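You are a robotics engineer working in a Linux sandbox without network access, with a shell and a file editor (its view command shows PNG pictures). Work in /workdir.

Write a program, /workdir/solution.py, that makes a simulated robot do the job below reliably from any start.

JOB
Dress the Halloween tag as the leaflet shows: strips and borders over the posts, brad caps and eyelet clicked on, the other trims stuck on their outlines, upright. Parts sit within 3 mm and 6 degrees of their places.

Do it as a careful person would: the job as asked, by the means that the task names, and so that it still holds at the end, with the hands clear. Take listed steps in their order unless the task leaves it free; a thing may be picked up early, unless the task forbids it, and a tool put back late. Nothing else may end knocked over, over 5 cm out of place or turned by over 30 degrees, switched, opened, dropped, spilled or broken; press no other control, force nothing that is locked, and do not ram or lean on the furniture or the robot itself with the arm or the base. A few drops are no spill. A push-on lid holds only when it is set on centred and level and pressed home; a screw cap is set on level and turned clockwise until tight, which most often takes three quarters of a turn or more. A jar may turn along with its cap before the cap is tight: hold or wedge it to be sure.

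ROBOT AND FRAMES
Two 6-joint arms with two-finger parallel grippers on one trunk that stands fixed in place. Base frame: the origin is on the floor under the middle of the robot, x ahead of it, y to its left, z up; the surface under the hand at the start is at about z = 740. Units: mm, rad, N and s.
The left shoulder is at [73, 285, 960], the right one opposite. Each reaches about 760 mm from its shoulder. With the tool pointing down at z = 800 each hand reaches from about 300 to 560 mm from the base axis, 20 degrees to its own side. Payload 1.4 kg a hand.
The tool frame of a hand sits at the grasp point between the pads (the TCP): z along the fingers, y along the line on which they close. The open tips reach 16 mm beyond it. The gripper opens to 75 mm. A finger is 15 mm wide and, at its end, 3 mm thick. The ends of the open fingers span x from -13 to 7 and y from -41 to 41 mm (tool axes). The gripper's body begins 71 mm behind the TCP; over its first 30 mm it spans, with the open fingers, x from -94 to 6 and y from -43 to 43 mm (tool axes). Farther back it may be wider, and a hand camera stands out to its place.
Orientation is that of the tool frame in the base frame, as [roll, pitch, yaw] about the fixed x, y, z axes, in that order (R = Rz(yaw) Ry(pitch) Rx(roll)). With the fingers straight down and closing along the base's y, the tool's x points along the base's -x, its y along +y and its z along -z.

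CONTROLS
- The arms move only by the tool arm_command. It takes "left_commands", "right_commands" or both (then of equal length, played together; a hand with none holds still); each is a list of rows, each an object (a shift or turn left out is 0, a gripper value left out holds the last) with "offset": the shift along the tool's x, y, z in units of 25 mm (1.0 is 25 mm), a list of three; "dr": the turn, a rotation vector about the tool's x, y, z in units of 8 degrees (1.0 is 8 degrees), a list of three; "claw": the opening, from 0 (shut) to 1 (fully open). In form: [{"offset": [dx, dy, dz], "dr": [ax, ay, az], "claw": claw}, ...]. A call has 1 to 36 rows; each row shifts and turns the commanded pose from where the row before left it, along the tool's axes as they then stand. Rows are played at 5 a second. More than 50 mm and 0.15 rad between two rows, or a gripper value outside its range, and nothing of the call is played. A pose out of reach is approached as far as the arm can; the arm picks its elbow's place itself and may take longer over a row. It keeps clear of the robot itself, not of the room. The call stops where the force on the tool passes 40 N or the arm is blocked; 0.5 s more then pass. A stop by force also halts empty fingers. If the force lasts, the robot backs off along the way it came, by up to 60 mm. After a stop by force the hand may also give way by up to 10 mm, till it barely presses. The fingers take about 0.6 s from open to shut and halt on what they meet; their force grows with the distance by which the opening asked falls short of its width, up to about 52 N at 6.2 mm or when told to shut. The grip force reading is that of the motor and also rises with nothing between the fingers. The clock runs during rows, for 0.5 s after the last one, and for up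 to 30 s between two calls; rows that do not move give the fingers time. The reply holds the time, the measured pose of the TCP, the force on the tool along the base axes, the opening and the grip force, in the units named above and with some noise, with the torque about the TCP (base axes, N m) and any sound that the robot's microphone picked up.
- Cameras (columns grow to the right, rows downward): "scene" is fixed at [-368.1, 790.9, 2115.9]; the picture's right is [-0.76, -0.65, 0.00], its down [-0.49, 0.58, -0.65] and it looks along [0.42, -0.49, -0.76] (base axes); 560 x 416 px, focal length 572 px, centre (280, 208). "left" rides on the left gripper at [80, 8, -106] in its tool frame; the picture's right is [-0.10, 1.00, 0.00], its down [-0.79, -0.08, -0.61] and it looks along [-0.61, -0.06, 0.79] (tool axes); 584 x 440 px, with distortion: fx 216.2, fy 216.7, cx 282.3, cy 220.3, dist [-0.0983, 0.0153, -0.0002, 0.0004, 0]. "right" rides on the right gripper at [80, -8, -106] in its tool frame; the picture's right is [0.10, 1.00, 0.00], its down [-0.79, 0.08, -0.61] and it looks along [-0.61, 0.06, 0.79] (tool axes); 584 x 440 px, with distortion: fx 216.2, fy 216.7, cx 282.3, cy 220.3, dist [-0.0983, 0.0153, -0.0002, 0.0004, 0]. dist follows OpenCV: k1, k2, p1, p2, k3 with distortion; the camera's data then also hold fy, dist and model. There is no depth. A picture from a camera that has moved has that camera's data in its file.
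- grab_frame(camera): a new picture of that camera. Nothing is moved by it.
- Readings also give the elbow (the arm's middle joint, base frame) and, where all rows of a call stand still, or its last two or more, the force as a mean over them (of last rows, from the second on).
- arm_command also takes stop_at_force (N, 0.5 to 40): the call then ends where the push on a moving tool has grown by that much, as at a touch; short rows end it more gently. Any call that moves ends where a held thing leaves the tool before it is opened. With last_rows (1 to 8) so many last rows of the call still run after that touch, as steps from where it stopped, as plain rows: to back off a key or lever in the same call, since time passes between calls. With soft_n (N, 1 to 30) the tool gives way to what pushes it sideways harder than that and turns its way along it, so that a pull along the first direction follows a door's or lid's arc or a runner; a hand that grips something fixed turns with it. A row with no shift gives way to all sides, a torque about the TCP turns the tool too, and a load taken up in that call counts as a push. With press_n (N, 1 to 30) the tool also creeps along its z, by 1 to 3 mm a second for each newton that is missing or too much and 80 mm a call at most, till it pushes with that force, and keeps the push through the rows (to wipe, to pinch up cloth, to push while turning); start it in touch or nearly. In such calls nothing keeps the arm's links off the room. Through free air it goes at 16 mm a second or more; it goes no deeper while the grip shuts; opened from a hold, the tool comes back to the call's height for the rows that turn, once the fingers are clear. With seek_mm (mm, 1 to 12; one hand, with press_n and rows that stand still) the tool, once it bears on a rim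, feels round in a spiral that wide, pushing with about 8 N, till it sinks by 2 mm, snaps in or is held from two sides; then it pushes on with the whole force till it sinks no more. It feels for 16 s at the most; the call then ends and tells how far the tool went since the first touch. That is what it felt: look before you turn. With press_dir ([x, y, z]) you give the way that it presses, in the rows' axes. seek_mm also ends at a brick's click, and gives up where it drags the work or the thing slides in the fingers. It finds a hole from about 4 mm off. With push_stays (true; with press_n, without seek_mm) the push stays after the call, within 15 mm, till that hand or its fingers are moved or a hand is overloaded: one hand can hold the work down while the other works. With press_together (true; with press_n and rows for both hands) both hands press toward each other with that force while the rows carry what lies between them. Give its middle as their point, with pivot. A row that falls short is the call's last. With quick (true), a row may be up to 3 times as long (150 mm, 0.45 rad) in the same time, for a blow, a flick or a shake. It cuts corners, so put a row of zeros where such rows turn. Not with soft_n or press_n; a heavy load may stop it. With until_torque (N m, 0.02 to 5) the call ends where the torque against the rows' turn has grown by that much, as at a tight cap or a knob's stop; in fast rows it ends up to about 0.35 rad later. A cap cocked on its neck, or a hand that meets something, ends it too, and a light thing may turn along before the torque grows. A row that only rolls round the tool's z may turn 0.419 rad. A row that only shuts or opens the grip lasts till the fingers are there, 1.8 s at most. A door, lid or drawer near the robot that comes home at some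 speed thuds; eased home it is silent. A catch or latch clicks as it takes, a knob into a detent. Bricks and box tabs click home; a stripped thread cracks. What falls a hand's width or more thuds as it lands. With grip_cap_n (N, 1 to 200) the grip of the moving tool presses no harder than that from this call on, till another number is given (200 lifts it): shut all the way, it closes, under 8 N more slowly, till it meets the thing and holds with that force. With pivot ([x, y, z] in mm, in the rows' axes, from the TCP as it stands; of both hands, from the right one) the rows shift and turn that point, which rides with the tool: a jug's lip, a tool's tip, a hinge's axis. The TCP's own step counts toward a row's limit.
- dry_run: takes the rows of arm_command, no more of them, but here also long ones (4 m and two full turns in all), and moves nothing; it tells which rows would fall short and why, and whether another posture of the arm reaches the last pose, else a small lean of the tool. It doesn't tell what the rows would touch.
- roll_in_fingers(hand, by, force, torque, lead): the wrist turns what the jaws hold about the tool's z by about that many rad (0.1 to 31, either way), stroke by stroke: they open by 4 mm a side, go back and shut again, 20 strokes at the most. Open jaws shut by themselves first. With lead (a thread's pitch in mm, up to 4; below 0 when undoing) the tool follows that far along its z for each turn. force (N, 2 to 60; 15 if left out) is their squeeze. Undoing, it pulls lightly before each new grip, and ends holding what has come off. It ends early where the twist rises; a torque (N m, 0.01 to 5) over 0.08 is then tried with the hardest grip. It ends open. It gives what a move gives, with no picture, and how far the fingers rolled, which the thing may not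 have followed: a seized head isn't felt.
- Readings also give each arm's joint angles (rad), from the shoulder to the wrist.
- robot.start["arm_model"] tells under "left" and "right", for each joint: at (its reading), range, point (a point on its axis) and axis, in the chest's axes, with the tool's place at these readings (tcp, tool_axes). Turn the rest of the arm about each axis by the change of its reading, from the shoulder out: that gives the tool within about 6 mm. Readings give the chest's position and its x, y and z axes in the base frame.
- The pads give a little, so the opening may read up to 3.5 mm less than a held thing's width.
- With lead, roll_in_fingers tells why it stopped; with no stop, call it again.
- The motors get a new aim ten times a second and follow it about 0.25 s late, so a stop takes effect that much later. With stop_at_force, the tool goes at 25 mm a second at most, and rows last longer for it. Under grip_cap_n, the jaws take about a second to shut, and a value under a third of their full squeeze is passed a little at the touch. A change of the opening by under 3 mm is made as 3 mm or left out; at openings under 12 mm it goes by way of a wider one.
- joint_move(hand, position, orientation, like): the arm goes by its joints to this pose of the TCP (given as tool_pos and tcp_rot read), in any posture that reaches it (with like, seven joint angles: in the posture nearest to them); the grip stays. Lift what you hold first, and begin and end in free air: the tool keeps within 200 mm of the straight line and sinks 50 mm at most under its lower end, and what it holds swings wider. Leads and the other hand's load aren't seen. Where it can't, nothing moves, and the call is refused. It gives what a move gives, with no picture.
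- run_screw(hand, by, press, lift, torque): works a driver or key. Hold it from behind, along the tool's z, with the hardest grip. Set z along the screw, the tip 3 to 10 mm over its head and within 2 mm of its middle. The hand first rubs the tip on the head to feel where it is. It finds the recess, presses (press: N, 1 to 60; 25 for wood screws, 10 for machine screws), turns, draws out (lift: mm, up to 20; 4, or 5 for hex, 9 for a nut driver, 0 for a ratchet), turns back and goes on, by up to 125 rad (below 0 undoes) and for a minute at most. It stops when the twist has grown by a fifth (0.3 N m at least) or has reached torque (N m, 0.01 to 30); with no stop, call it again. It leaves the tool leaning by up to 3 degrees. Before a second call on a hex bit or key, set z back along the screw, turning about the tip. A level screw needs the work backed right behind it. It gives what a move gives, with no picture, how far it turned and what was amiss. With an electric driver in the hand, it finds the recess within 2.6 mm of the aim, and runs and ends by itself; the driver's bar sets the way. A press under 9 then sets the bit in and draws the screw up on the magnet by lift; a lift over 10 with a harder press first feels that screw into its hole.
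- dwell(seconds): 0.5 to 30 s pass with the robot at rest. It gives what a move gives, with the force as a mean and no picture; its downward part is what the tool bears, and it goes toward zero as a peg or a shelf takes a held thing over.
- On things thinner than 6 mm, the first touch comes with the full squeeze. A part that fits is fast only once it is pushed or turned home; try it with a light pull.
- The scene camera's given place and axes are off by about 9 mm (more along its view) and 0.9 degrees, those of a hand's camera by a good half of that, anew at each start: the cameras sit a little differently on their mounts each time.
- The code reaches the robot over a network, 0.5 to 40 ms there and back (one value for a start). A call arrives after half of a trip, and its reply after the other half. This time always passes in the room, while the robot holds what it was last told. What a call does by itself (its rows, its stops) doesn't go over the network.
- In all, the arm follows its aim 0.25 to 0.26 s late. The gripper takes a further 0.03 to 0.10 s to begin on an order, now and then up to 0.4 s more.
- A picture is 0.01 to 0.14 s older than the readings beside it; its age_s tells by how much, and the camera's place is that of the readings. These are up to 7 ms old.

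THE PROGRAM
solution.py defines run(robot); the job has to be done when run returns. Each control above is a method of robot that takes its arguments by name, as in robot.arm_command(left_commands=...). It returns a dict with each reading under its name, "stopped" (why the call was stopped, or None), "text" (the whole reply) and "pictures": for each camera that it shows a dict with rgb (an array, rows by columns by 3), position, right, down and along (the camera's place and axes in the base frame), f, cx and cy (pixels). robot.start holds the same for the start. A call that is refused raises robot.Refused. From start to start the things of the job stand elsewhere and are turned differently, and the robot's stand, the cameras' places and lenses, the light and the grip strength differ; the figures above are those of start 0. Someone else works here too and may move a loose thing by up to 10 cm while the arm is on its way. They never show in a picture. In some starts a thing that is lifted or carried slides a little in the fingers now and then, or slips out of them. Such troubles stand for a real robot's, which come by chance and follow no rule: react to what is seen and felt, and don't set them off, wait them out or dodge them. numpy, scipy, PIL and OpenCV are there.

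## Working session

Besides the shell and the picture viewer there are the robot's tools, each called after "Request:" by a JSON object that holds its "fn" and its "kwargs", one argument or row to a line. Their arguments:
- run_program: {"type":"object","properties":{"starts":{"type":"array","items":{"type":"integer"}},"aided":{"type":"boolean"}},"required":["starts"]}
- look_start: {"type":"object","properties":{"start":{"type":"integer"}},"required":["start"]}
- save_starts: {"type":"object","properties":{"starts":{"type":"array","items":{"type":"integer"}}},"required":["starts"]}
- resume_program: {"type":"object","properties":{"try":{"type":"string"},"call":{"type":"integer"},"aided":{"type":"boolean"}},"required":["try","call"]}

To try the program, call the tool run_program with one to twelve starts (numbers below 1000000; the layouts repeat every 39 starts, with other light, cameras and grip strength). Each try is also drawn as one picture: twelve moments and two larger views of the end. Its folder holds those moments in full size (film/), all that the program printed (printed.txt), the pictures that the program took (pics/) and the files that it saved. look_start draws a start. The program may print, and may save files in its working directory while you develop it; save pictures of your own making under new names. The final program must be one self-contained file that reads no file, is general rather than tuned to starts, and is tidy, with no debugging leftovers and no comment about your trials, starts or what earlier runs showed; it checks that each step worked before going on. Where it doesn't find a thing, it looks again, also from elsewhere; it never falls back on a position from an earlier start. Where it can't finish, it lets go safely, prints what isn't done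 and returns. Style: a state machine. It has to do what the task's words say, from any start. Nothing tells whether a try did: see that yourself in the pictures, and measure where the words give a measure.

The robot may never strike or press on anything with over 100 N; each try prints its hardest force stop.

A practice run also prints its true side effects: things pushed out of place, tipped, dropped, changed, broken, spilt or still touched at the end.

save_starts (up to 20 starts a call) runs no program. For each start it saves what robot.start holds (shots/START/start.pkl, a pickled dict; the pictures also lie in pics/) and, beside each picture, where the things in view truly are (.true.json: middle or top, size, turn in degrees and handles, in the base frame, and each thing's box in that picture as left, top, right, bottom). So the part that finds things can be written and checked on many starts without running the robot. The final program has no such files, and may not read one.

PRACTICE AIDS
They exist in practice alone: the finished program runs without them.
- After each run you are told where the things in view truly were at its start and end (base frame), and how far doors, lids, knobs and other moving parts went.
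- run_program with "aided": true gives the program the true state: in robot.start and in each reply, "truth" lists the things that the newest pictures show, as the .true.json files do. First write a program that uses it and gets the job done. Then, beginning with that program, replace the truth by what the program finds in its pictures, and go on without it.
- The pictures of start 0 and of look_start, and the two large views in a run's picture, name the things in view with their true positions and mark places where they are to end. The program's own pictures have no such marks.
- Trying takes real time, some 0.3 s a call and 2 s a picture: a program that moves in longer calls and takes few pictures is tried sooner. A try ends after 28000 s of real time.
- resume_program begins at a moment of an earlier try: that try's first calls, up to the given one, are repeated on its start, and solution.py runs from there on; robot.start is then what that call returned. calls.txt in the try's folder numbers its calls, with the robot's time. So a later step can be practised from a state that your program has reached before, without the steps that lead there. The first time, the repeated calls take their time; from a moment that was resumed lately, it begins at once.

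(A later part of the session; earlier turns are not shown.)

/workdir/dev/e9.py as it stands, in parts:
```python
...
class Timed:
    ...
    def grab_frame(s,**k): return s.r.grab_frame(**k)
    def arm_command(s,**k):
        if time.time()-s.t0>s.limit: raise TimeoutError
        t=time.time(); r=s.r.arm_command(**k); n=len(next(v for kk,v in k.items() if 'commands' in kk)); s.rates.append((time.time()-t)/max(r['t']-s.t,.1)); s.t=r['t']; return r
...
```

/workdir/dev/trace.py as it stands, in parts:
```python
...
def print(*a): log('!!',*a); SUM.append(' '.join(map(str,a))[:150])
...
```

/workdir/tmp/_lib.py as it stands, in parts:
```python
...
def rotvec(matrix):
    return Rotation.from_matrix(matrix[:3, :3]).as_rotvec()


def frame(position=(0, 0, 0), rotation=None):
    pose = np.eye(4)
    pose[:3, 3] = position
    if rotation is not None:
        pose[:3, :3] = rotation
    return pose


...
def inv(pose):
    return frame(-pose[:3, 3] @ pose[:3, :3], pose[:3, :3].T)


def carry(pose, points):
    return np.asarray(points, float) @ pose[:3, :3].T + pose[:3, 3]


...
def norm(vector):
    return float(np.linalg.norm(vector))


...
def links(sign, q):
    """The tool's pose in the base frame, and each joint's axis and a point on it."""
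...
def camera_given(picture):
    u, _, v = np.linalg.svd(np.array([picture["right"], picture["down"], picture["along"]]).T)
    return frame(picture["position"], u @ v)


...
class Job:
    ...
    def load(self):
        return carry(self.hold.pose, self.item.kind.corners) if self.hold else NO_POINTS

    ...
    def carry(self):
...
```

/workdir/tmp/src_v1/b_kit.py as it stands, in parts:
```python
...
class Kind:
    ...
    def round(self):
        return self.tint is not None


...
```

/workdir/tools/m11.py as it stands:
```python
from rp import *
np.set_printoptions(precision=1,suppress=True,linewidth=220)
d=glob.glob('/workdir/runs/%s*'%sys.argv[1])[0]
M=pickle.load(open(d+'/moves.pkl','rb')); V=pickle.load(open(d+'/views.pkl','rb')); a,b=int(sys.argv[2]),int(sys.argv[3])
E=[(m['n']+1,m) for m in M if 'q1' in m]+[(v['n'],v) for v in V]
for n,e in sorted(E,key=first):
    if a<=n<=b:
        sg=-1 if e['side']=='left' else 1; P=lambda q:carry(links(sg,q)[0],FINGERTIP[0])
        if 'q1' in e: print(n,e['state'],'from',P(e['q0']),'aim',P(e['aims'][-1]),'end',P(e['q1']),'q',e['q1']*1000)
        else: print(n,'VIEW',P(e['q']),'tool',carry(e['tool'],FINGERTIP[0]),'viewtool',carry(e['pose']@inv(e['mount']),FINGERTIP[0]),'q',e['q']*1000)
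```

```bash
cd /workdir/tools && cat > m13.py <<'EOF'
from rp import *
np.set_printoptions(precision=2,suppress=True,linewidth=220)
d=glob.glob('/workdir/runs/%s*'%sys.argv[1])[0]; side=sys.argv[2]
M=pickle.load(open(d+'/moves.pkl','rb')); V=pickle.load(open(d+'/views.pkl','rb'))
sg=-1 if side=='left' else 1
for v in V:
    m=[m for m in M if m['n']==v['n']-2 and m['side']==side==v['side'] and 'q1' in m]
    if m:
        A,B=links(sg,m[0]['q1'])[0],links(sg,v['q'])[0]; T=inv(A)@B
        print(v['n'],v['state'][:5],A[:3,3].round(),'q6 %.2f'%v['q'][5],'tool',T[:3,3],'base',B[:3,3]-A[:3,3],'rot',rotvec(B@inv(A))*57.3)
EOF
python m13.py 042_start470 left | awk 'NR%2==0' | cut -c1-160; cat /workdir/runs/042_start470/pics/009_left.json | head -c 900
```

```text
11 wake [388. 257. 835.] q6 -1.26 tool [ 0.68 -1.78 -0.18] base [-1.83  0.52  0.16] rot [-0.03  0.25  0.05]
17 wake [468. 115. 809.] q6 0.41 tool [-0.09 -0.22 -0.09] base [ 0.07 -0.22  0.11] rot [-0.01  0.04  0.01]
75 searc [308. 139. 808.] q6 0.92 tool [-0.75  0.55 -0.15] base [0.36 0.87 0.01] rot [0.14 0.   0.01]
81 searc [563. 140. 802.] q6 0.57 tool [-0.38 -0.1   0.07] base [0.4  0.01 0.06] rot [ 0.04 -0.03 -0.04]
87 searc [465. 285. 808.] q6 0.99 tool [-1.7  -0.16  0.16] base [ 0.86  1.4  -0.47] rot [ 0.1  -0.01  0.01]
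93 appro [488. -19. 797.] q6 0.64 tool [ 0.14  0.14 -0.29] base [-0.23  0.14  0.22] rot [-0.    0.   -0.07]
103 grip [491. -19. 795.] q6 0.63 tool [-0.05 -0.12 -0.35] base [-0.08 -0.12  0.34] rot [ 0.01  0.02 -0.06]
111 seat [477.  36. 785.] q6 0.57 tool [-0.13 -0.14  0.02] base [ 0.13 -0.14  0.03] rot [ 0.02  0.05 -0.02]
121 check [476.  37. 791.] q6 0.56 tool [-0.02  0.08 -0.27] base [-0.08  0.08  0.26] rot [-0.    0.03  0.  ]
131 grip [491. 191. 772.] q6 0.24 tool [-0.26  0.03 -0.02] base [0.26 0.03 0.02] rot [-0.    0.03  0.05]
139 carry [474. 137. 793.] q6 0.35 tool [-0.24 -0.14 -0.12] base [ 0.24 -0.14  0.11] rot [ 0.03 -0.01  0.  ]
153 seat [477. 136. 770.] q6 0.36 tool [ 0.12 -0.1  -0.22] base [-0.12 -0.1   0.22] rot [0.05 0.02 0.05]
160 appro [524. 313. 794.] q6 1.41 tool [-1.93 -0.68 -0.34] base [0.67 1.96 0.06] rot [ 0.15  0.11 -0.01]
170 grip [526. 315. 791.] q6 1.41 tool [-2.22 -0.35 -0.45] base [0.32 2.26 0.13] rot [0.11 0.08 0.07]
178 seat [565.  88. 782.] q6 1.87 tool [-1.95 -0.43 -0.5 ] base [0.39 2.   0.28] rot [0.11 0.07 0.1 ]
186 check [565.  88. 798.] q6 1.87 tool [-1.81 -0.25 -0.35] base [0.21 1.84 0.13] rot [0.22 0.16 0.01]
201 grip [588. 327. 789.] q6 -1.53 tool [ 0.43 -2.12  0.08] base [-2.1   0.42 -0.29] rot [-0.08  0.18  0.04]
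210 seat [388.  99. 778.] q6 -0.89 tool [ 0.18 -1.99 -0.16] base [-2.    0.17 -0.06] rot [-0.05  0.16  0.01]
217 seat [387.  99. 775.] q6 -0.89 tool [ 0.32 -1.81 -0.05] base [-1.81  0.29 -0.14] rot [-0.04  0.24 -0.04]
224 seat [387.  99. 775.] q6 -0.89 tool [ 0.43 -1.88  0.  ] base [-1.87  0.41 -0.22] rot [-0.08  0.17  0.02]
230 seat [387.  97. 777.] q6 -0.88 tool [ 0.42 -1.84 -0.24] base [-1.86  0.4   0.  ] rot [-0.12  0.21  0.01]
236 seat [389.  96. 775.] q6 -0.88 tool [ 0.14 -1.98  0.03] base [-1.96  0.12 -0.28] rot [-0.04  0.19  0.06]
244 seat [385. 102. 775.] q6 -0.89 tool [ 0.52 -1.78 -0.05] base [-1.78  0.5  -0.18] rot [-0.07  0.27 -0.02]
250 seat [389. 100. 777.] q6 -0.89 tool [ 0.5  -1.81 -0.1 ] base [-1.81  0.48 -0.15] rot [-0.11  0.18  0.  ]
259 check [391.  99. 794.] q6 -0.89 tool [ 0.35 -2.04 -0.03] base [-2.03  0.33 -0.27] rot [-0.09  0.21  0.02]
268 grip [388. -56. 769.] q6 0.04 tool [ 0.84 -0.61 -0.34] base [-1.07  0.2   0.12] rot [-0.04  0.16 -0.  ]
284 seat [564. 137. 786.] q6 0.06 tool [ 0.18 -0.41 -0.13] base [-0.31 -0.35  0.08] rot [-0.12  0.01 -0.05]
288 seat [564. 136. 779.] q6 0.06 tool [ 0.35 -0.36 -0.26] base [-0.49 -0.24  0.15] rot [-0.05  0.03  0.04]
300 grip [278. 158. 758.] q6 -0.21 tool [ 0.74 -0.91 -0.5 ] base [-1.27 -0.03  0.13] rot [-0.07  0.08 -0.03]
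308 carry [565.  37. 802.] q6 -0.04 tool [ 0.39 -0.37 -0.35] base [-0.62 -0.07  0.14] rot [-0.06  0.04 -0.03]
319 seat [567.  37. 784.] q6 -0.03 tool [ 0.66 -0.54 -0.63] base [-1.03 -0.04  0.26] rot [-0.03  0.1  -0.05]
324 seat [565.  38. 786.] q6 -0.03 tool [ 0.56 -0.24 -0.35] base [-0.69  0.11  0.04] rot [-0.11  0.05 -0.07]
459 appro [448. 316. 795.] q6 1.42 tool [-1.88 -0.36 -0.5 ] base [0.37 1.88 0.49] rot [0.22 0.12 0.06]
470 grip [452. 315. 796.] q6 1.42 tool [-2.02 -0.51 -0.33] base [0.52 2.02 0.32] rot [0.13 0.01 0.  ]
478 lay [523.  90. 773.] q6 1.93 tool [-2.   -0.47 -0.34] base [0.45 2.01 0.37] rot [0.2  0.09 0.03]
488 grip [523.  91. 770.] q6 1.93 tool [-1.8  -0.64 -0.22] base [0.62 1.81 0.25] rot [0.14 0.09 0.06]
497 carry [522.  90. 795.] q6 1.92 tool [-2.25 -0.58 -0.15] base [0.56 2.25 0.19] rot [ 0.14  0.06 -0.03]
504 relea [523.  91. 772.] q6 1.93 tool [-1.86 -0.7  -0.45] base [0.67 1.86 0.48] rot [0.22 0.09 0.04]
528 appro [524.  95. 796.] q6 -1.14 tool [ 0.4  -1.77 -0.43] base [-1.76  0.48  0.37] rot [-0.09  0.17  0.02]
550 appro [530.  96. 804.] q6 -1.16 tool [ 0.51 -1.8  -0.51] base [-1.8   0.64  0.33] rot [-0.07  0.27 -0.05]
573 grip [529.  85. 780.] q6 1.88 tool [-1.95 -0.44 -0.17] base [ 0.43  1.96 -0.1 ] rot [0.21 0.13 0.05]
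611 choos [524. 131. 810.] q6 -1.07 tool [ 0.59 -1.8  -0.14] base [-1.85  0.43  0.11] rot [-0.07  0.18 -0.04]
617 choos [344. 342. 822.] q6 -0.91 tool [ 0.8  -1.29  0.3 ] base [-1.54 -0.03 -0.13] rot [-0.04  0.16 -0.01]
{"position": [355.4, 259.5, 1006.6], "right": [0.2616, 0.965, -0.0175], "down": [0.8266, -0.2146, 0.5202], "along": [0.4983, -0.1506, -0.8538], "f": 216.2, "cx": 282.3, "cy": 220.3, "fy": 216.7, "dist": [-0.0983, 0.0153, -0.0002, 0.0004, 0], "model": "radial", "age_s": 0.051}
```

```bash
cd /workdir && cp solution.py tmp/sol_042.py && cat > solution.py <<'EOF'
def run(robot):
    r=robot.grab_frame(camera="left"); print({k:v for k,v in r.items() if k!='pictures'})
    r=robot.arm_command(left_commands=[{"offset":[0,0,0.2]}]); print(list(r), list(r['pictures']), r['left_tool_pos'])
    r=robot.grab_frame(camera="left"); print({k:v for k,v in r.items() if k!='pictures'})
EOF
grep -n "camera_given\|given_mount" src/*.py tools/rp.py
```

```text
src/d_arm.py:76:def camera_given(picture):
src/d_arm.py:94:        self.given_mount = inv(self.commanded) @ camera_given(robot.start["pictures"][side])
src/d_arm.py:134:        return self.given_mount @ twist((self.errors if errors is None else errors)[MOUNT])
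src/d_arm.py:173:        self.moved_to(camera_given(picture) @ inv(self.given_mount))
```

Request:
{"fn": "run_program", "kwargs": {
  "starts": [0]
}}

```text
start 0: the program ran to its end; ended at 1 s after 3 calls; force stops 0; side effects: none; picture: runs/043_start0/film.png
truly, at the start (base frame, mm): glitter strip middle [390.0, 90.0, 757.0], turned -90.0 degrees; glitter strip middle [390.0, -120.0, 757.0], turned -90.0 degrees; pumpkin border middle [490.0, 215.0, 757.0], turned -90.0 degrees; bone border middle [425.0, 215.0, 757.0], turned -90.0 degrees; cat picture middle [350.0, 215.0, 759.0], turned -90.0 degrees; poison label middle [485.0, -205.0, 760.0], turned -90.0 degrees; venom label middle [485.0, -285.0, 760.0], turned -90.0 degrees; paper rosette middle [383.0, -196.0, 755.0], turned -39.0 degrees; paper rosette middle [352.0, -312.0, 755.0], turned -60.0 degrees; paper rosette middle [395.0, -284.0, 755.0], turned -72.0 degrees; chipboard bat middle [266.0, 215.0, 760.0], turned -90.0 degrees; brad cap middle [284.0, -222.0, 754.0], turned 178.0 degrees; brad cap middle [287.0, -164.0, 754.0], turned 36.0 degrees; brad cap middle [333.0, -174.0, 754.0], turned 35.0 degrees; brad cap middle [313.0, -414.0, 746.0], turned 134.0 degrees; tufted eyelet middle [256.0, -314.0, 757.0], turned -168.0 degrees
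truly, at the end (base frame, mm): glitter strip middle [390.0, 90.0, 757.0], turned -90.0 degrees; glitter strip middle [390.0, -120.0, 757.0], turned -90.0 degrees; pumpkin border middle [490.0, 215.0, 757.0], turned -90.0 degrees; bone border middle [425.0, 215.0, 757.0], turned -90.0 degrees; cat picture middle [350.0, 215.0, 759.0], turned -90.0 degrees; poison label middle [485.0, -205.0, 760.0], turned -90.0 degrees; venom label middle [485.0, -285.0, 760.0], turned -90.0 degrees; paper rosette middle [383.0, -196.0, 755.0], turned -39.0 degrees; paper rosette middle [352.0, -312.0, 755.0], turned -60.0 degrees; paper rosette middle [395.0, -284.0, 755.0], turned -72.0 degrees; chipboard bat middle [266.0, 215.0, 760.0], turned -90.0 degrees; brad cap middle [284.0, -222.0, 754.0], turned 178.0 degrees; brad cap middle [287.0, -164.0, 754.0], turned 36.0 degrees; brad cap middle [333.0, -174.0, 754.0], turned 35.0 degrees; brad cap middle [313.0, -414.0, 746.0], turned 134.0 degrees; tufted eyelet middle [256.0, -314.0, 757.0], turned -168.0 degrees
{'stopped': None, 'text': 'taken', 'taken': ''}
['stopped', 'text', 't', 'left_tool_pos', 'left_tcp_rot', 'left_force', 'left_ft_torque', 'left_finger_gap', 'left_finger_force', 'left_joint angles', 'left_elbow', 'right_tool_pos', 'right_tcp_rot', 'right_force', 'right_ft_torque', 'right_finger_gap', 'right_finger_force', 'right_joint angles', 'right_elbow', "left joints allow a turn about the tool's z of", 'chest position', 'chest axes', 'pictures'] [] [273.0, 8.9, 959.6]
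{'stopped': None, 'text': 'taken', 'taken': ''}
```

```bash
cd /workdir/tools && cat > m12.py <<'EOF'
from rp import *
np.set_printoptions(precision=2,suppress=True,linewidth=220)
ALL=[]
for d in sorted(glob.glob('/workdir/runs/%s*'%sys.argv[1])):
    M=pickle.load(open(d+'/moves.pkl','rb')); V=pickle.load(open(d+'/views.pkl','rb'))
    for side in('left','right'):
        sg=-1 if side=='left' else 1; A=[];b=[];N=[]
        for v in V:
            m=[m for m in M if m['n']==v['n']-2 and m['side']==side==v['side'] and 'q1' in m]
            if m:
                P,Q=links(sg,m[0]['q1'])[0],links(sg,v['q'])[0]; A.append(np.c_[np.eye(3),P[:3,:3]]); b.append(Q[:3,3]-P[:3,3]); N.append((v['n'],v['state'],len(m[0]['aims'])))
        x=np.linalg.lstsq(np.concatenate(A),np.concatenate(b),rcond=None)[0]; r=np.array(b)-np.array(A)@x; e=np.linalg.norm(r,axis=1); ALL+=list(e)
        print(d[-8:],side[0],len(b),'bias',x[:3],'res rms',r.std(0),'worst',[(N[k],round(e[k],1)) for k in np.argsort(-e)[:3]])
print(np.percentile(ALL,(50,90,99,100)))
EOF
python m12.py 042 | cut -c1-200
```

```text
start468 l 83 bias [-1.23  0.07 -0.21] res rms [0.16 0.17 0.14] worst [((93, 'seat', 4), np.float64(0.6)), ((162, 'seat', 2), np.float64(0.5)), ((470, 'grip', 2), np.float64(0.5))]
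start468 r 60 bias [-0.86 -0.27  0.17] res rms [0.13 0.15 0.18] worst [((591, 'lay', 4), np.float64(0.6)), ((25, 'wake', 13), np.float64(0.5)), ((51, 'grip', 4), np.float64(0.5))]
start469 l 60 bias [ 0.21  1.2  -0.1 ] res rms [0.15 0.15 0.2 ] worst [((242, 'grip', 5), np.float64(0.5)), ((101, 'grip', 5), np.float64(0.5)), ((387, 'grip', 4), np.float64(0.5))]
start469 r 101 bias [-0.19  0.88 -0.41] res rms [0.14 0.15 0.16] worst [((289, 'approach', 17), np.float64(0.6)), ((264, 'approach', 17), np.float64(0.5)), ((70, 'carry', 15), np.float64(0.4))]
start470 l 87 bias [-0.69  1.19 -0.29] res rms [0.13 0.15 0.19] worst [((473, 'carry', 21), np.float64(0.6)), ((500, 'lay', 3), np.float64(0.5)), ((78, 'search', 13), np.float64(0.5))]
start470 r 66 bias [-0.89  0.69 -0.23] res rms [0.15 0.15 0.2 ] worst [((426, 'approach', 28), np.float64(0.6)), ((64, 'search', 8), np.float64(0.6)), ((622, 'approach', 31), np.float64(0.6))]
start473 l 139 bias [ 0.83  0.77 -0.06] res rms [0.16 0.17 0.17] worst [((871, 'recover', 4), np.float64(0.7)), ((62, 'seat', 2), np.float64(0.6)), ((906, 'seat', 2), np.float64(0.5))]
start473 r 55 bias [ 0.33  0.72 -0.  ] res rms [0.17 0.15 0.18] worst [((775, 'lay', 4), np.float64(0.5)), ((317, 'seat', 4), np.float64(0.5)), ((723, 'press', 9), np.float64(0.5))]
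start475 l 58 bias [ 0.94 -0.87 -0.21] res rms [0.16 0.17 0.22] worst [((524, 'lay', 2), np.float64(0.7)), ((433, 'grip', 2), np.float64(0.6)), ((11, 'wake', 19), np.float64(0.5))]
start475 r 59 bias [ 0.96 -0.31 -0.28] res rms [0.15 0.17 0.17] worst [((296, 'release', 10), np.float64(0.6)), ((329, 'approach', 28), np.float64(0.5)), ((542, 'approach', 20), np.float64(0.5))]
start478 l 34 bias [ 0.68 -0.49 -0.29] res rms [0.16 0.18 0.17] worst [((11, 'wake', 19), np.float64(0.6)), ((84, 'grip', 4), np.float64(0.5)), ((117, 'carry', 23), np.float64(0.5))]
start478 r 162 bias [ 0.62 -0.06 -0.19] res rms [0.14 0.16 0.16] worst [((551, 'check', 1), np.float64(0.6)), ((234, 'seat', 2), np.float64(0.5)), ((300, 'seat', 2), np.float64(0.5))]
start481 l 96 bias [ 1.19 -0.03 -0.15] res rms [0.15 0.15 0.2 ] worst [((206, 'carry', 24), np.float64(0.5)), ((75, 'approach', 21), np.float64(0.5)), ((523, 'release', 1), np.float64(0.5))]
start481 r 50 bias [ 0.77  0.26 -0.21] res rms [0.14 0.15 0.17] worst [((681, 'approach', 31), np.float64(0.6)), ((66, 'seat', 14), np.float64(0.5)), ((275, 'seat', 4), np.float64(0.4))]
start483 l 67 bias [ 0.84 -0.9  -0.24] res rms [0.15 0.15 0.18] worst [((308, 'check', 1), np.float64(0.5)), ((143, 'grip', 2), np.float64(0.5)), ((182, 'seat', 2), np.float64(0.5))]
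start483 r 75 bias [ 0.99 -0.33 -0.12] res rms [0.15 0.17 0.15] worst [((507, 'grip', 5), np.float64(0.6)), ((262, 'carry', 24), np.float64(0.6)), ((613, 'press', 9), np.float64(0.5))]
start486 l 63 bias [-0.4  -0.76 -0.37] res rms [0.17 0.17 0.18] worst [((82, 'carry', 9), np.float64(0.6)), ((117, 'seat', 2), np.float64(0.5)), ((295, 'approach', 30), np.float64(0.5))]
start486 r 207 bias [-0.04 -0.67 -0.25] res rms [0.16 0.16 0.15] worst [((851, 'seat', 4), np.float64(0.6)), ((994, 'seat', 2), np.float64(0.5)), ((286, 'seat', 11), np.float64(0.5))]
start489 l 38 bias [-0.43  1.08 -0.2 ] res rms [0.14 0.12 0.18] worst [((170, 'seat', 2), np.float64(0.5)), ((163, 'seat', 4), np.float64(0.4)), ((187, 'seat', 2), np.float64(0.4))]
start489 r 174 bias [-0.61  0.59 -0.34] res rms [0.15 0.17 0.17] worst [((688, 'check', 1), np.float64(0.7)), ((581, 'press', 9), np.float64(0.7)), ((551, 'lay', 2), np.float64(0.6))]
start495 l 49 bias [ 0.35 -0.91 -0.16] res rms [0.15 0.16 0.14] worst [((147, 'seat', 4), np.float64(0.5)), ((208, 'seat', 2), np.float64(0.4)), ((194, 'grip', 9), np.float64(0.4))]
start495 r 95 bias [ 0.53 -0.45 -0.32] res rms [0.15 0.14 0.18] worst [((66, 'approach', 20), np.float64(0.5)), ((530, 'grip', 5), np.float64(0.5)), ((519, 'lay', 2), np.float64(0.5))]
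start499 l 55 bias [-0.54 -1.04 -0.15] res rms [0.15 0.14 0.15] worst [((140, 'approach', 31), np.float64(0.4)), ((164, 'seat', 12), np.float64(0.4)), ((166, 'seat', 4), np.float64(0.4))]
start499 r 131 bias [-0.03 -0.83 -0.33] res rms [0.18 0.15 0.17] worst [((43, 'search', 6), np.float64(0.6)), ((685, 'lay', 2), np.float64(0.6)), ((295, 'grip', 5), np.float64(0.5))]
[0.24 0.4  0.57 0.69]
```

```bash
cd /workdir/tools && cat > m14.py <<'EOF'
from lib import *
for f in sorted(glob.glob('/workdir/shots/*/start.pkl'))[:10]:
    s=pickle.load(open(f,'rb'))
    for side,sg in(('left',-1),('right',1)):
        T=frame(s[side+'_tool_pos'],Rotation.from_euler('xyz',s[side+'_tcp_rot']).as_matrix())
        q=np.delete(s[side+'_joint angles'],2); F=links(sg,q)[0]; C=camera_given(s['pictures'][side])
        nominal=carry(T,(80,-8*sg,-106))
        print(f[-14:-10],side[0],'tool-FK',T[:3,3]-F[:3,3],'cam-nominal',C[:3,3]-nominal,'chest',s['chest position'])
EOF
python m14.py
```

```text
ts/0 l tool-FK [-0.35  0.2   0.02] cam-nominal [ 1.42 -0.06  0.24] chest [0.0, -0.2, 960.0]
ts/0 r tool-FK [0.38 0.07 0.2 ] cam-nominal [ 0.49  0.61 -0.16] chest [0.0, -0.2, 960.0]
ts/1 l tool-FK [ 0.45 -0.41  0.03] cam-nominal [-0.37  0.68  0.37] chest [-0.2, -0.1, 959.9]
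ts/1 r tool-FK [ 0.2  -0.08 -0.09] cam-nominal [-0.18  0.53  0.04] chest [-0.2, -0.1, 959.9]
s/10 l tool-FK [ 0.19  0.19 -0.23] cam-nominal [0.11 1.05 0.06] chest [-0.2, 0.2, 960.0]
s/10 r tool-FK [ 0.28 -0.09 -0.26] cam-nominal [-0.29  1.05  0.05] chest [-0.2, 0.2, 960.0]
s/11 l tool-FK [-0.33  0.01  0.16] cam-nominal [-0.34  0.16 -0.1 ] chest [0.1, -0.2, 960.0]
s/11 r tool-FK [0.09 0.09 0.18] cam-nominal [-0.21 -0.16  0.09] chest [0.1, -0.2, 960.0]
s/12 l tool-FK [-0.46 -0.09  0.09] cam-nominal [1.32 0.5  0.01] chest [0.1, 0.0, 960.0]
s/12 r tool-FK [-0.05 -0.25 -0.08] cam-nominal [0.19 1.08 0.01] chest [0.1, 0.0, 960.0]
s/13 l tool-FK [-0.36  0.36  0.14] cam-nominal [ 2.17 -0.63  0.12] chest [-0.0, 0.2, 960.1]
s/13 r tool-FK [-0.05 -0.27 -0.09] cam-nominal [1.27 0.79 0.26] chest [-0.0, 0.2, 960.1]
s/14 l tool-FK [-0.01  0.21 -0.17] cam-nominal [ 1.66 -0.39  0.16] chest [-0.1, -0.3, 960.0]
s/14 r tool-FK [-0.14  0.21  0.11] cam-nominal [ 0.17 -0.03 -0.84] chest [-0.1, -0.3, 960.0]
s/15 l tool-FK [ 0.05 -0.09  0.28] cam-nominal [-0.47  0.64  0.25] chest [0.0, 0.0, 959.9]
s/15 r tool-FK [ 0.26 -0.09 -0.06] cam-nominal [-0.5   0.43  0.02] chest [0.0, 0.0, 959.9]
s/16 l tool-FK [0.09 0.26 0.36] cam-nominal [ 0.67 -1.52  0.04] chest [0.1, -0.1, 960.2]
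s/16 r tool-FK [-0.14  0.06 -0.05] cam-nominal [ 1.1  -0.69  0.2 ] chest [0.1, -0.1, 960.2]
s/17 l tool-FK [ 0.06 -0.09  0.23] cam-nominal [ 1.82 -0.6  -0.25] chest [-0.1, -0.0, 960.0]
s/17 r tool-FK [ 0.06  0.25 -0.37] cam-nominal [ 1.53  0.45 -0.07] chest [-0.1, -0.0, 960.0]
```

```bash
cd /workdir && grep -v "steer\|SLOW" runs/042_start481/trace.txt | tail -32 | cut -c1-190; grep -v "steer\|SLOW" runs/042_start481/trace.txt | grep -B12 -A14 "poison label sits" | cut -c1-190
```

```text
[668 t786 r2241 c33] PRESS 
   look #669 l tag=0.89/195 d[ 0.2  0.2 -0.4] tool [-18.5  24.6  38.8] -98/1/-3
     fit poison label 1.00/1.00/79 moved [ 0.  -0.1  0. ] -> [-19.2  21.2  -0. ] lean 0.2 yaw -0.3
     fault poison label 0.35 TRUE-est [ 0.2  0.8 -0.5] yaw -90 tilt 0
[675 t795 r2416 c34] CHECK 
   look #676 l tag=0.90/246 d[ 0.2  0.7 -0.1] tool [-16.6  23.3  45.2] -98/1/-3
     fit poison label 1.00/1.00/79 moved [-0.  -0.2  0. ] -> [-19.2  21.   -0. ] lean 0.1 yaw -0.3
     fault poison label 0.31 TRUE-est [ 0.2 -0.  -0.5] yaw -90 tilt 0
[676 t795 r2418 c34] CHOOSE 
[676 t795 r2418 c34] APPROACH venom label right at [  95.  -269.9   21.2] 90/34/0 gap 39 cost 9.2 to GLUE [-20.  -20.5   0. ]
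   look #681 r tag=0.59/44 d[0.1 0.4 0.6] tool [  97.6 -274.4   39.6] 90/34/0
     confirm True venom label [  95.7 -272.4    2.8] lean 0 yaw 0 TRUE-est [-0.6  2.5  0.7] yaw -90 tilt 0
[681 t808 r2433 c34] GRIP 
   look #692 r tag=None tool [  99.2 -274.4   22.4] 90/34/0
     fit venom label 0.68/0.49/51 moved [ 0.4 -2.8 -0.2] -> [  96.  -275.2    2.6] lean 0.5 yaw 0.3
   look #711 r tag=None tool [  97.7 -278.1   40.5] 90/34/0
     fit venom label 0.46/0.36/23 moved [0.3 2.3 1.2] -> [  98.  -273.    30.8] lean 1.4 yaw -0.3
     fit venom label 0.45/0.33/23 moved [0.2 1.1 2.1] -> [  97.9 -274.2   31.7] lean 1.0 yaw 0.2
     hold True [ 1.2 -0.3 10.9] anchors [ 111.9 -273.    31.    98.1 -259.1   30.5] gap 24.1 TRUE-est [-1.   4.9  1.7] yaw -90 tilt 2
[711 t837 r2476 c35] CARRY 
!! Setback in carry: the venom label sits badly in the fingers
[711 t837 r2476 c35] RECOVER 
   look #713 r tag=0.67/44 d[-0.8  1.2  0.4] tool [  97.5 -279.8   44.9] 90/34/0
     fit venom label 0.53/0.35/31 moved [1.  0.7 1.5] -> [  98.7 -274.1   36.7] lean 7.8 yaw -3.7
     fit venom label 0.50/0.36/25 moved [0.  0.6 1.6] -> [  97.7 -274.1   36.7] lean 7.2 yaw -0.3
     hold True [-0.2 -0.3 10. ] anchors [ 111.6 -274.2   36.8   97.7 -260.4   38.4] gap 24.1 TRUE-est [ 0.4  3.6 -0.1] yaw -90 tilt 2
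[713 t838 r2481 c36] FINISH 
!! Not done: the venom label is not stuck on.
Not done: the orange rosette is not stuck on.
Not done: the purple rosette is not stuck on.
Not done: the green rosette is not stuck on.
Not done: the eyelet is not clicked on.
[428 t527 r1213 c24] CHOOSE 
[428 t527 r1213 c24] APPROACH poison label right at [  95.  -195.3   20.6] 90/44/0 gap 44 cost 9.9 to GLUE [-20.   20.5   0. ]
   look #433 r tag=0.70/86 d[-0.3  0.6  0.8] tool [  93.8 -196.2   36.2] 90/44/0
     confirm True poison label [  95.6 -192.2    2.5] lean 1 yaw 0 TRUE-est [-0.6  2.2  1. ] yaw -90 tilt 0
[433 t539 r1231 c25] GRIP 
   look #437 r tag=0.68/66 d[-0.4  0.7  0.8] tool [  96.5 -198.3   19.6] 91/45/0
     fit poison label 0.95/0.88/75 moved [ 0.4 -2.  -0.3] -> [  96.  -194.1    2.2] lean 1.6 yaw 0.1
   look #452 r tag=0.64/56 d[-0.6  0.1 -0.1] tool [  97.1 -199.8   39. ] 90/45/0
     fit poison label 0.69/0.63/47 moved [-0.4  0.9  0.9] -> [  96.7 -194.    24.8] lean 5.9 yaw -1.1
     fit poison label 0.96/0.91/65 moved [0.3 0.9 2.5] -> [  97.4 -194.    26.4] lean 1.5 yaw -0.3
     hold True [ 4.8 -0.3 13. ] anchors [ 113.  -194.1   26.5   97.5 -178.4   26.8] gap 29.2 TRUE-est [-1.3  6.1  0.1] yaw -90 tilt 1
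[452 t558 r1261 c25] CARRY 
!! Setback in carry: the poison label sits badly in the fingers
[452 t558 r1261 c25] RECOVER 
   look #454 r tag=0.65/61 d[-0.1  0.   0.3] tool [  98.7 -199.9   48.8] 90/45/0
     fit poison label 0.85/0.70/58 moved [-0.1 -0.  -0. ] -> [  98.8 -194.1   36.2] lean 1.6 yaw 0.1
     hold True [ 4.8 -0.2 13. ] anchors [ 114.5 -194.1   36.3   98.8 -178.5   36.6] gap 29.2 TRUE-est [-0.8  6.2  0.3] yaw -90 tilt 1
[454 t560 r1265 c26] CARRY 
   look #457 r tag=0.67/65 d[0.2 0.  0.4] tool [  97.6 -196.5   39.4] 90/44/0
     fit poison label 0.97/0.94/67 moved [0.1 0.  0. ] -> [  97.7 -191.    26.7] lean 0.9 yaw 0.0
     hold True [ 4.7 -0.2 13. ] anchors [ 113.3 -191.    26.7   97.7 -175.4   27. ] gap 29.2 TRUE-est [-0.7  3.1  0.8] yaw -91 tilt 1
[457 t562 r1272 c26] LAY goal [  95.  -190.     3.3] 90/43/0 open 41
[463 t570 r1286 c26] RELEASE 
   look #467 r tag=0.69/83 d[-0.2 -0.  -0.1] tool [  97.9 -196.1   34.1] 90/43/0
[467 t574 r1295 c27] CHOOSE 
[467 t574 r1295 c27] APPROACH poison label right at [  92.7 -190.    21.7] 0/28/0 gap 50 cost 9.2 to NONE [ -30. -130.   -5.]
   look #470 r tag=0.87/61 d[0.6 0.2 0.9] tool [  89.7 -193.6   44.1] 0/22/0
```

```bash
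cd /workdir/tools && python m11.py 042_start481 681 713 | cut -c1-150; grep -A12 "^\[681" ../runs/042_start481/trace.txt | cut -c1-150
```

```text
681 VIEW [ 589.7 -179.3  782.9] tool [  97.7 -266.2   27.3] viewtool [  97.7 -266.2   27.3] q [  102.4  1318.7   471.8  1288.4   972.  -1476.4]
682 grip from [ 589.7 -179.3  782.9] aim [ 589.9 -175.5  790.1] end [ 587.  -180.7  777.8] q [   98.8  1304.9   520.8  1263.2   966.8 -1485. ]
683 grip from [ 587.  -180.7  777.8] aim [ 589.8 -174.3  790.6] end [ 593.1 -178.9  795.1] q [   99.2  1313.2   438.4  1312.3   961.3 -1483.3]
684 grip from [ 593.1 -178.9  795.1] aim [ 585.1 -176.3  777.9] end [ 588.4 -180.4  780. ] q [  101.4  1329.9   460.3  1301.5   973.5 -1497.6]
685 grip from [ 588.4 -180.4  780. ] aim [ 589.5 -173.3  791.4] end [ 589.5 -178.4  786.1] q [  103.2  1345.8   405.   1335.6   968.9 -1488.9]
686 grip from [ 589.5 -178.4  786.1] aim [ 587.  -175.5  781.8] end [ 589.3 -178.8  781. ] q [  104.1  1369.2   376.7  1346.3   973.6 -1489.9]
687 grip from [ 589.3 -178.8  781. ] aim [ 590.8 -174.9  775.1] end [ 588.9 -178.8  765.5] q [  101.1  1304.6   571.7  1201.2   964.5 -1483.9]
688 grip from [ 588.9 -178.8  765.5] aim [ 587.  -175.3  765.4] end [ 589.2 -179.2  766.8] q [  100.3  1302.4   571.   1203.    964.6 -1484.7]
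689 grip from [ 589.2 -179.2  766.8] aim [ 586.2 -175.1  762.7] end [ 588.1 -178.4  762.3] q [  102.7  1306.2   580.2  1194.    966.3 -1485.9]
690 grip from [ 588.1 -178.4  762.3] aim [ 589.4 -174.5  771.6] end [ 588.9 -178.4  766.9] q [  101.2  1306.5   562.7  1208.    962.6 -1477.9]
691 grip from [ 588.9 -178.4  766.9] aim [ 586.7 -175.4  763.1] end [ 590.3 -178.3  766.8] q [  101.2  1318.3   539.5  1219.4   962.5 -1487.7]
692 VIEW [ 591.4 -179.2  766.1] tool [  99.2 -266.1   10.2] viewtool [  99.2 -266.1   10.2] q [   99.9  1336.5   504.8  1237.9   964.4 -1490.2]
693 grip from [ 591.4 -179.2  766.1] aim [ 587.4 -180.   766.7] end [ 589.6 -179.5  768. ] q [   99.4  1345.5   479.1  1263.7   963.8 -1484. ]
694 grip from [ 589.6 -179.5  768. ] aim [ 587.9 -180.4  764.3] end [ 589.9 -181.2  765.1] q [   98.5  1349.9   479.6  1260.4   970.7 -1489. ]
695 grip from [ 589.9 -181.2  765.1] aim [ 587.9 -177.5  768.8] end [ 590.1 -180.1  771. ] q [   99.9  1365.5   425.   1301.2   968.6 -1488.1]
696 grip from [ 590.1 -180.1  771. ] aim [ 586.4 -179.2  761.2] end [ 588.  -181.   760.4] q [  101.8  1412.1   369.5  1329.    978.4 -1499.6]
697 grip from [ 588.  -181.   760.4] aim [ 588.  -181.   760.4] end [ 590.7 -182.   763.2] q [   99.   1440.2   301.6  1361.9   976.9 -1502.2]
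698 grip from [ 590.7 -182.   763.2] aim [ 589.9 -176.7  772.1] end [ 587.3 -181.   760.6] q [   99.9  1445.1   303.2  1368.    971.9 -1492.9]
699 grip from [ 587.3 -181.   760.6] aim [ 591.5 -177.8  775.8] end [ 588.1 -181.1  764.1] q [   98.   1429.3   322.6  1359.2   967.2 -1491.6]
700 grip from [ 588.1 -181.1  764.1] aim [ 589.2 -177.6  768.7] end [ 592.3 -179.8  771.2] q [  100.1  1412.9   328.   1349.4   968.7 -1492.9]
701 grip from [ 592.3 -179.8  771.2] aim [ 584.1 -179.4  756.7] end [ 585.9 -181.4  756.9] q [  100.5  1440.7   325.5  1356.7   975.5 -1496.8]
702 grip from [ 585.9 -181.4  756.9] aim [ 585.9 -181.4  756.9] end [ 586.1 -182.3  757.3] q [   98.8  1428.1   349.7  1343.    975.6 -1492.9]
703 grip from [ 586.1 -182.3  757.3] aim [ 591.6 -177.   775.9] end [ 589.7 -180.3  768.6] q [   99.9  1425.9   311.4  1364.2   969.9 -1484.5]
704 grip from [ 589.7 -180.3  768.6] aim [ 587.  -179.2  762.3] end [ 585.4 -181.5  757.1] q [  100.6  1438.    330.1  1355.5   976.2 -1490.5]
705 grip from [ 585.4 -181.5  757.1] aim [ 592.5 -177.5  778.3] end [ 593.4 -180.9  775.3] q [   97.3  1440.3   256.4  1389.2   967.  -1485.2]
706 grip from [ 593.4 -180.9  775.3] aim [ 586.2 -178.6  761.4] end [ 584.2 -181.8  755.1] q [  101.6  1437.1   339.1  1352.6   979.9 -1493.3]
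707 grip from [ 584.2 -181.8  755.1] aim [ 584.2 -181.8  755.1] end [ 586.7 -183.1  757.3] q [   99.  1450.   304.  1367.   981. -1494.]
708 grip from [ 586.7 -183.1  757.3] aim [ 584.2 -181.8  755.1] end [ 586.7 -183.4  757.1] q [   98.3  1458.2   287.9  1375.4   980.5 -1493.5]
709 grip from [ 586.7 -183.4  757.1] aim [ 587.4 -182.5  759.4] end [ 590.4 -183.9  764.9] q [   96.9  1439.8   294.7  1370.    980.8 -1494.5]
710 grip from [ 590.4 -183.9  764.9] aim [ 590.3 -177.7  795.1] end [ 588.6 -182.2  785. ] q [   95.6  1289.2   524.4  1266.8   966.3 -1490.1]
711 VIEW [ 590.  -182.8  784.3] tool [  97.7 -269.8   28.3] viewtool [  97.7 -269.8   28.3] q [   94.2  1317.    471.3  1295.4   966.4 -1493.6]
712 recover from [ 590.  -182.8  784.3] aim [ 588.6 -182.8  788.3] end [ 589.3 -185.2  788.9] q [   90.3  1332.7   420.6  1338.5   967.5 -1498.5]
713 VIEW [ 590.4 -185.7  788.2] tool [  97.4 -271.6   32.6] viewtool [  97.4 -271.6   32.6] q [   89.2  1373.1   341.3  1380.4   967.9 -1501.1]
[681 t808 r2433 c34] GRIP 
     steer 4: [3.5 4.8] -> [2.3 1.8]
     steer 4: [2.  0.8] -> [2.7 2.1]
   look #692 r tag=None tool [  99.2 -274.4   22.4] 90/34/0
     fit venom label 0.68/0.49/51 moved [ 0.4 -2.8 -0.2] -> [  96.  -275.2    2.6] lean 0.5 yaw 0.3
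     steer 4: [3.3 1.4] -> [1.2 4.6]
     steer 4: [3.4 1.7] -> [2.7 8.3]
     steer 4: [3.1 7.9] -> [ 4.3 10.3]
   look #711 r tag=None tool [  97.7 -278.1   40.5] 90/34/0
     fit venom label 0.46/0.36/23 moved [0.3 2.3 1.2] -> [  98.  -273.    30.8] lean 1.4 yaw -0.3
     fit venom label 0.45/0.33/23 moved [0.2 1.1 2.1] -> [  97.9 -274.2   31.7] lean 1.0 yaw 0.2
     hold True [ 1.2 -0.3 10.9] anchors [ 111.9 -273.    31.    98.1 -259.1   30.5] gap 24.1 TRUE-est [-1.   4.9  1.7] yaw -90 tilt 2
[711 t837 r2476 c35] CARRY 
```

```bash
cd /workdir && grep -v "steer\|SLOW" runs/042_start483/trace.txt | grep -B6 -A22 -m1 "No eyelet" | cut -c1-220; cat tools/g1.py
```

```text
     fault green rosette 0.34 TRUE-est [0.2 0.7 0.5] yaw 129 tilt 0
[619 t742 r2328 c31] CHECK 
   look #620 r tag=0.87/130 d[-0.6  0.6  0.3] tool [-57.6 -28.5  51.2] 75/2/0
     fit green rosette 0.70/0.66/40 moved [-0.1 -0.  -0. ] -> [-58.3 -28.7  -0. ] lean 0.1 yaw 0.5
     fault green rosette 0.33 TRUE-est [0.3 0.7 0.5] yaw 129 tilt 0
[620 t742 r2330 c31] CHOOSE eye(-193,-130,91)
!! No eyelet is in reach; looking again.
   dry right hand would fall short: row 10, 11, 12, 13 (row 10: the arm would meet the robot's body; short by 8.0 mm and 0.035 rad; no clear posture reaches the last pose from here; it does with the tool turned by [-0.12
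!! Setback in choose: the right hand has no way there
[621 t742 r2332 c32] RECOVER 
[622 t745 r2333 c32] CHOOSE 
!! No eyelet is in reach; looking again.
   dry right hand would fall short: row 18 (row 18: the arm would meet the robot's body; short by 6.0 mm and 0.035 rad; no clear posture reaches the last pose from here)
!! Setback in choose: the right hand has no way there
[623 t745 r2335 c33] RECOVER 
[624 t747 r2336 c33] CHOOSE 
!! DEV skip eyelet
[624 t747 r2336 c33] INSPECT 
   look #629 l tag=0.83/96 d[ 1.2 -0.5  0.7] tool [-67.8  30.6  64.4] -46/-10/0
     fit cat picture 0.77/0.66/95 moved [ 0.4 -0.1 -0. ] -> [34.5  0.2  0.1] lean 0.6 yaw 0.0
     fault cat picture 0.52 TRUE-est [ 0.5 -0.2 -0.6] yaw -90 tilt 0
     fit bat 0.76/0.77/29 moved [ 0.  -0.6  0. ] -> [ 50.9 -10.2   5.1] lean 1.1 yaw -1.6
     fault bat 0.57 TRUE-est [ 0.1  0.2 -0.6] yaw -91 tilt 0
     fit poison label 1.00/1.00/79 moved [ 0.3 -0.3  0. ] -> [-19.7  19.8  -0. ] lean 0.1 yaw -0.0
     fault poison label 0.25 TRUE-est [ 0.7  0.2 -0.5] yaw -90 tilt 0
     fit venom label 0.97/0.95/73 moved [ 0.1 -0.1  0. ] -> [-18.7 -20.9  -0. ] lean 0.8 yaw -0.1
     fault venom label 0.45 TRUE-est [ 0.7 -0.1 -0.5] yaw -90 tilt 0
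     fit orange rosette 0.96/0.93/52 moved [ 0.2 -0.2  0. ] -> [-58.   26.6  -0. ] lean 0.2 yaw -0.4
     fault orange rosette 0.56 TRUE-est [0.  0.4 0.5] yaw 10 tilt 0
exec(open('/workdir/tools/lib.py').read()); from lay import LAY,ORG
class Rb:
    def __init__(s,n): s.start=pickle.load(open(f'/workdir/shots/{n}/start.pkl','rb'))
def setup(n):
    rb=Rb(0); arms=[Arm(rb,'right'),Arm(rb,'left')]
    for a in arms: a.from_base=inv(frame(ORG[n])); a.parked=True
    B=Bench(); B.items=[Item(k,flat(x,y,3)) for k,x,y in STANDS]; G=B.ground()
    ros=sorted([t for t in LAY[n] if 'ros' in t['name']],key=lambda t:-t['centre'][1])
    for t in LAY[n]:
        c=np.array(t['centre'])-ORG[n]; lean=t['tilt']
        if 'ros' in t['name']:
            k=ROSETTES[[r is t for r in ros].index(True)]; st=min(((20,-170),(20,-230),(20,-290)),key=lambda s:norm(c[:2]-s)); d=c[:2]-st
            h=(0 if d[0]>0 else math.pi) if abs(d[0])>abs(d[1]) else math.pi/2*np.sign(d[1]); mid=6.5
        elif 'cap' in t['name']: k=CAP; h=math.pi; mid=6
        elif 'eye' in t['name']: k=EYELET; h=t['yaw']*DEG; mid=11
        else: continue
        R=tipped(lean,h); pose=frame(c-R@EZ*mid,R); pose[2,3]-=G.over(carry(pose,k.filling)); B.items.append(Item(k,pose))
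    return arms,B
def ytr(T):
    y=T[:3,1]; roll=math.asin(y[2]); yaw=math.atan2(-y[0],y[1]); M=(spin(2,yaw)@spin(0,roll)).T@T[:3,:3]; return '%d/%d/%d'%(round(yaw/DEG),round(math.atan2(M[0,2],-M[2,2])/DEG),round(roll/DEG))
if __name__=='__main__':
  V=len(sys.argv)>2
  for n in eval(sys.argv[1]):
    arms,B=setup(n); out=[]; t0=time.time(); slow=0
    for place in leaflet():
        for k in range(4):
            t1=time.time(); plan=None
            for it in sorted(B.loose(place.kind),key=lambda i:norm(i.middle-place.pose[:3,3])):
                P=Planner(arms,B,it); plan=P.plan(place)
                if plan: break
            slow=max(slow,time.time()-t1)
            if not plan: out.append('FAIL:'+place.kind.name); break
            put=P.put(plan.arm,plan.hold,plan.place); end=put.tool@plan.hold.pose
            txt='%s %s c%.1f %s>%s'%(place.kind.name[:4],plan.arm.side[0],plan.cost,ytr(plan.pick.tool),ytr(put.tool))
            if V: print(txt,'q3 %.2f %.2f'%(plan.arm.joints_for(plan.pick.tool)[2],plan.arm.joints_for(put.tool)[2]),'gaps',plan.pick.gap-plan.hold.width,put.gap-plan.hold.width,'costs %.1f %.1f %.1f'%(plan.hold.cost,plan.pick.cost,put.cost),'mid in tool',carry(plan.hold.pose,EZ*np.mean(place.kind.wall)),'end',end[:3,3],'lean %.0f'%(lean_of(end)/DEG),'t %.1f'%(time.time()-t1))
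            it.pose=plan.place.pose
            if plan.place is place:
                it.placed=True
                if plan.cost>9: out.append(txt)
                break
            out.append('via(%d,%d,%d) '%(*it.pose[:2,3],lean_of(it.pose)/DEG)+txt)
    print(n,ORG[n][:2],'t %.0f/%.1f'%(time.time()-t0,slow),' | '.join(out),flush=True)
```

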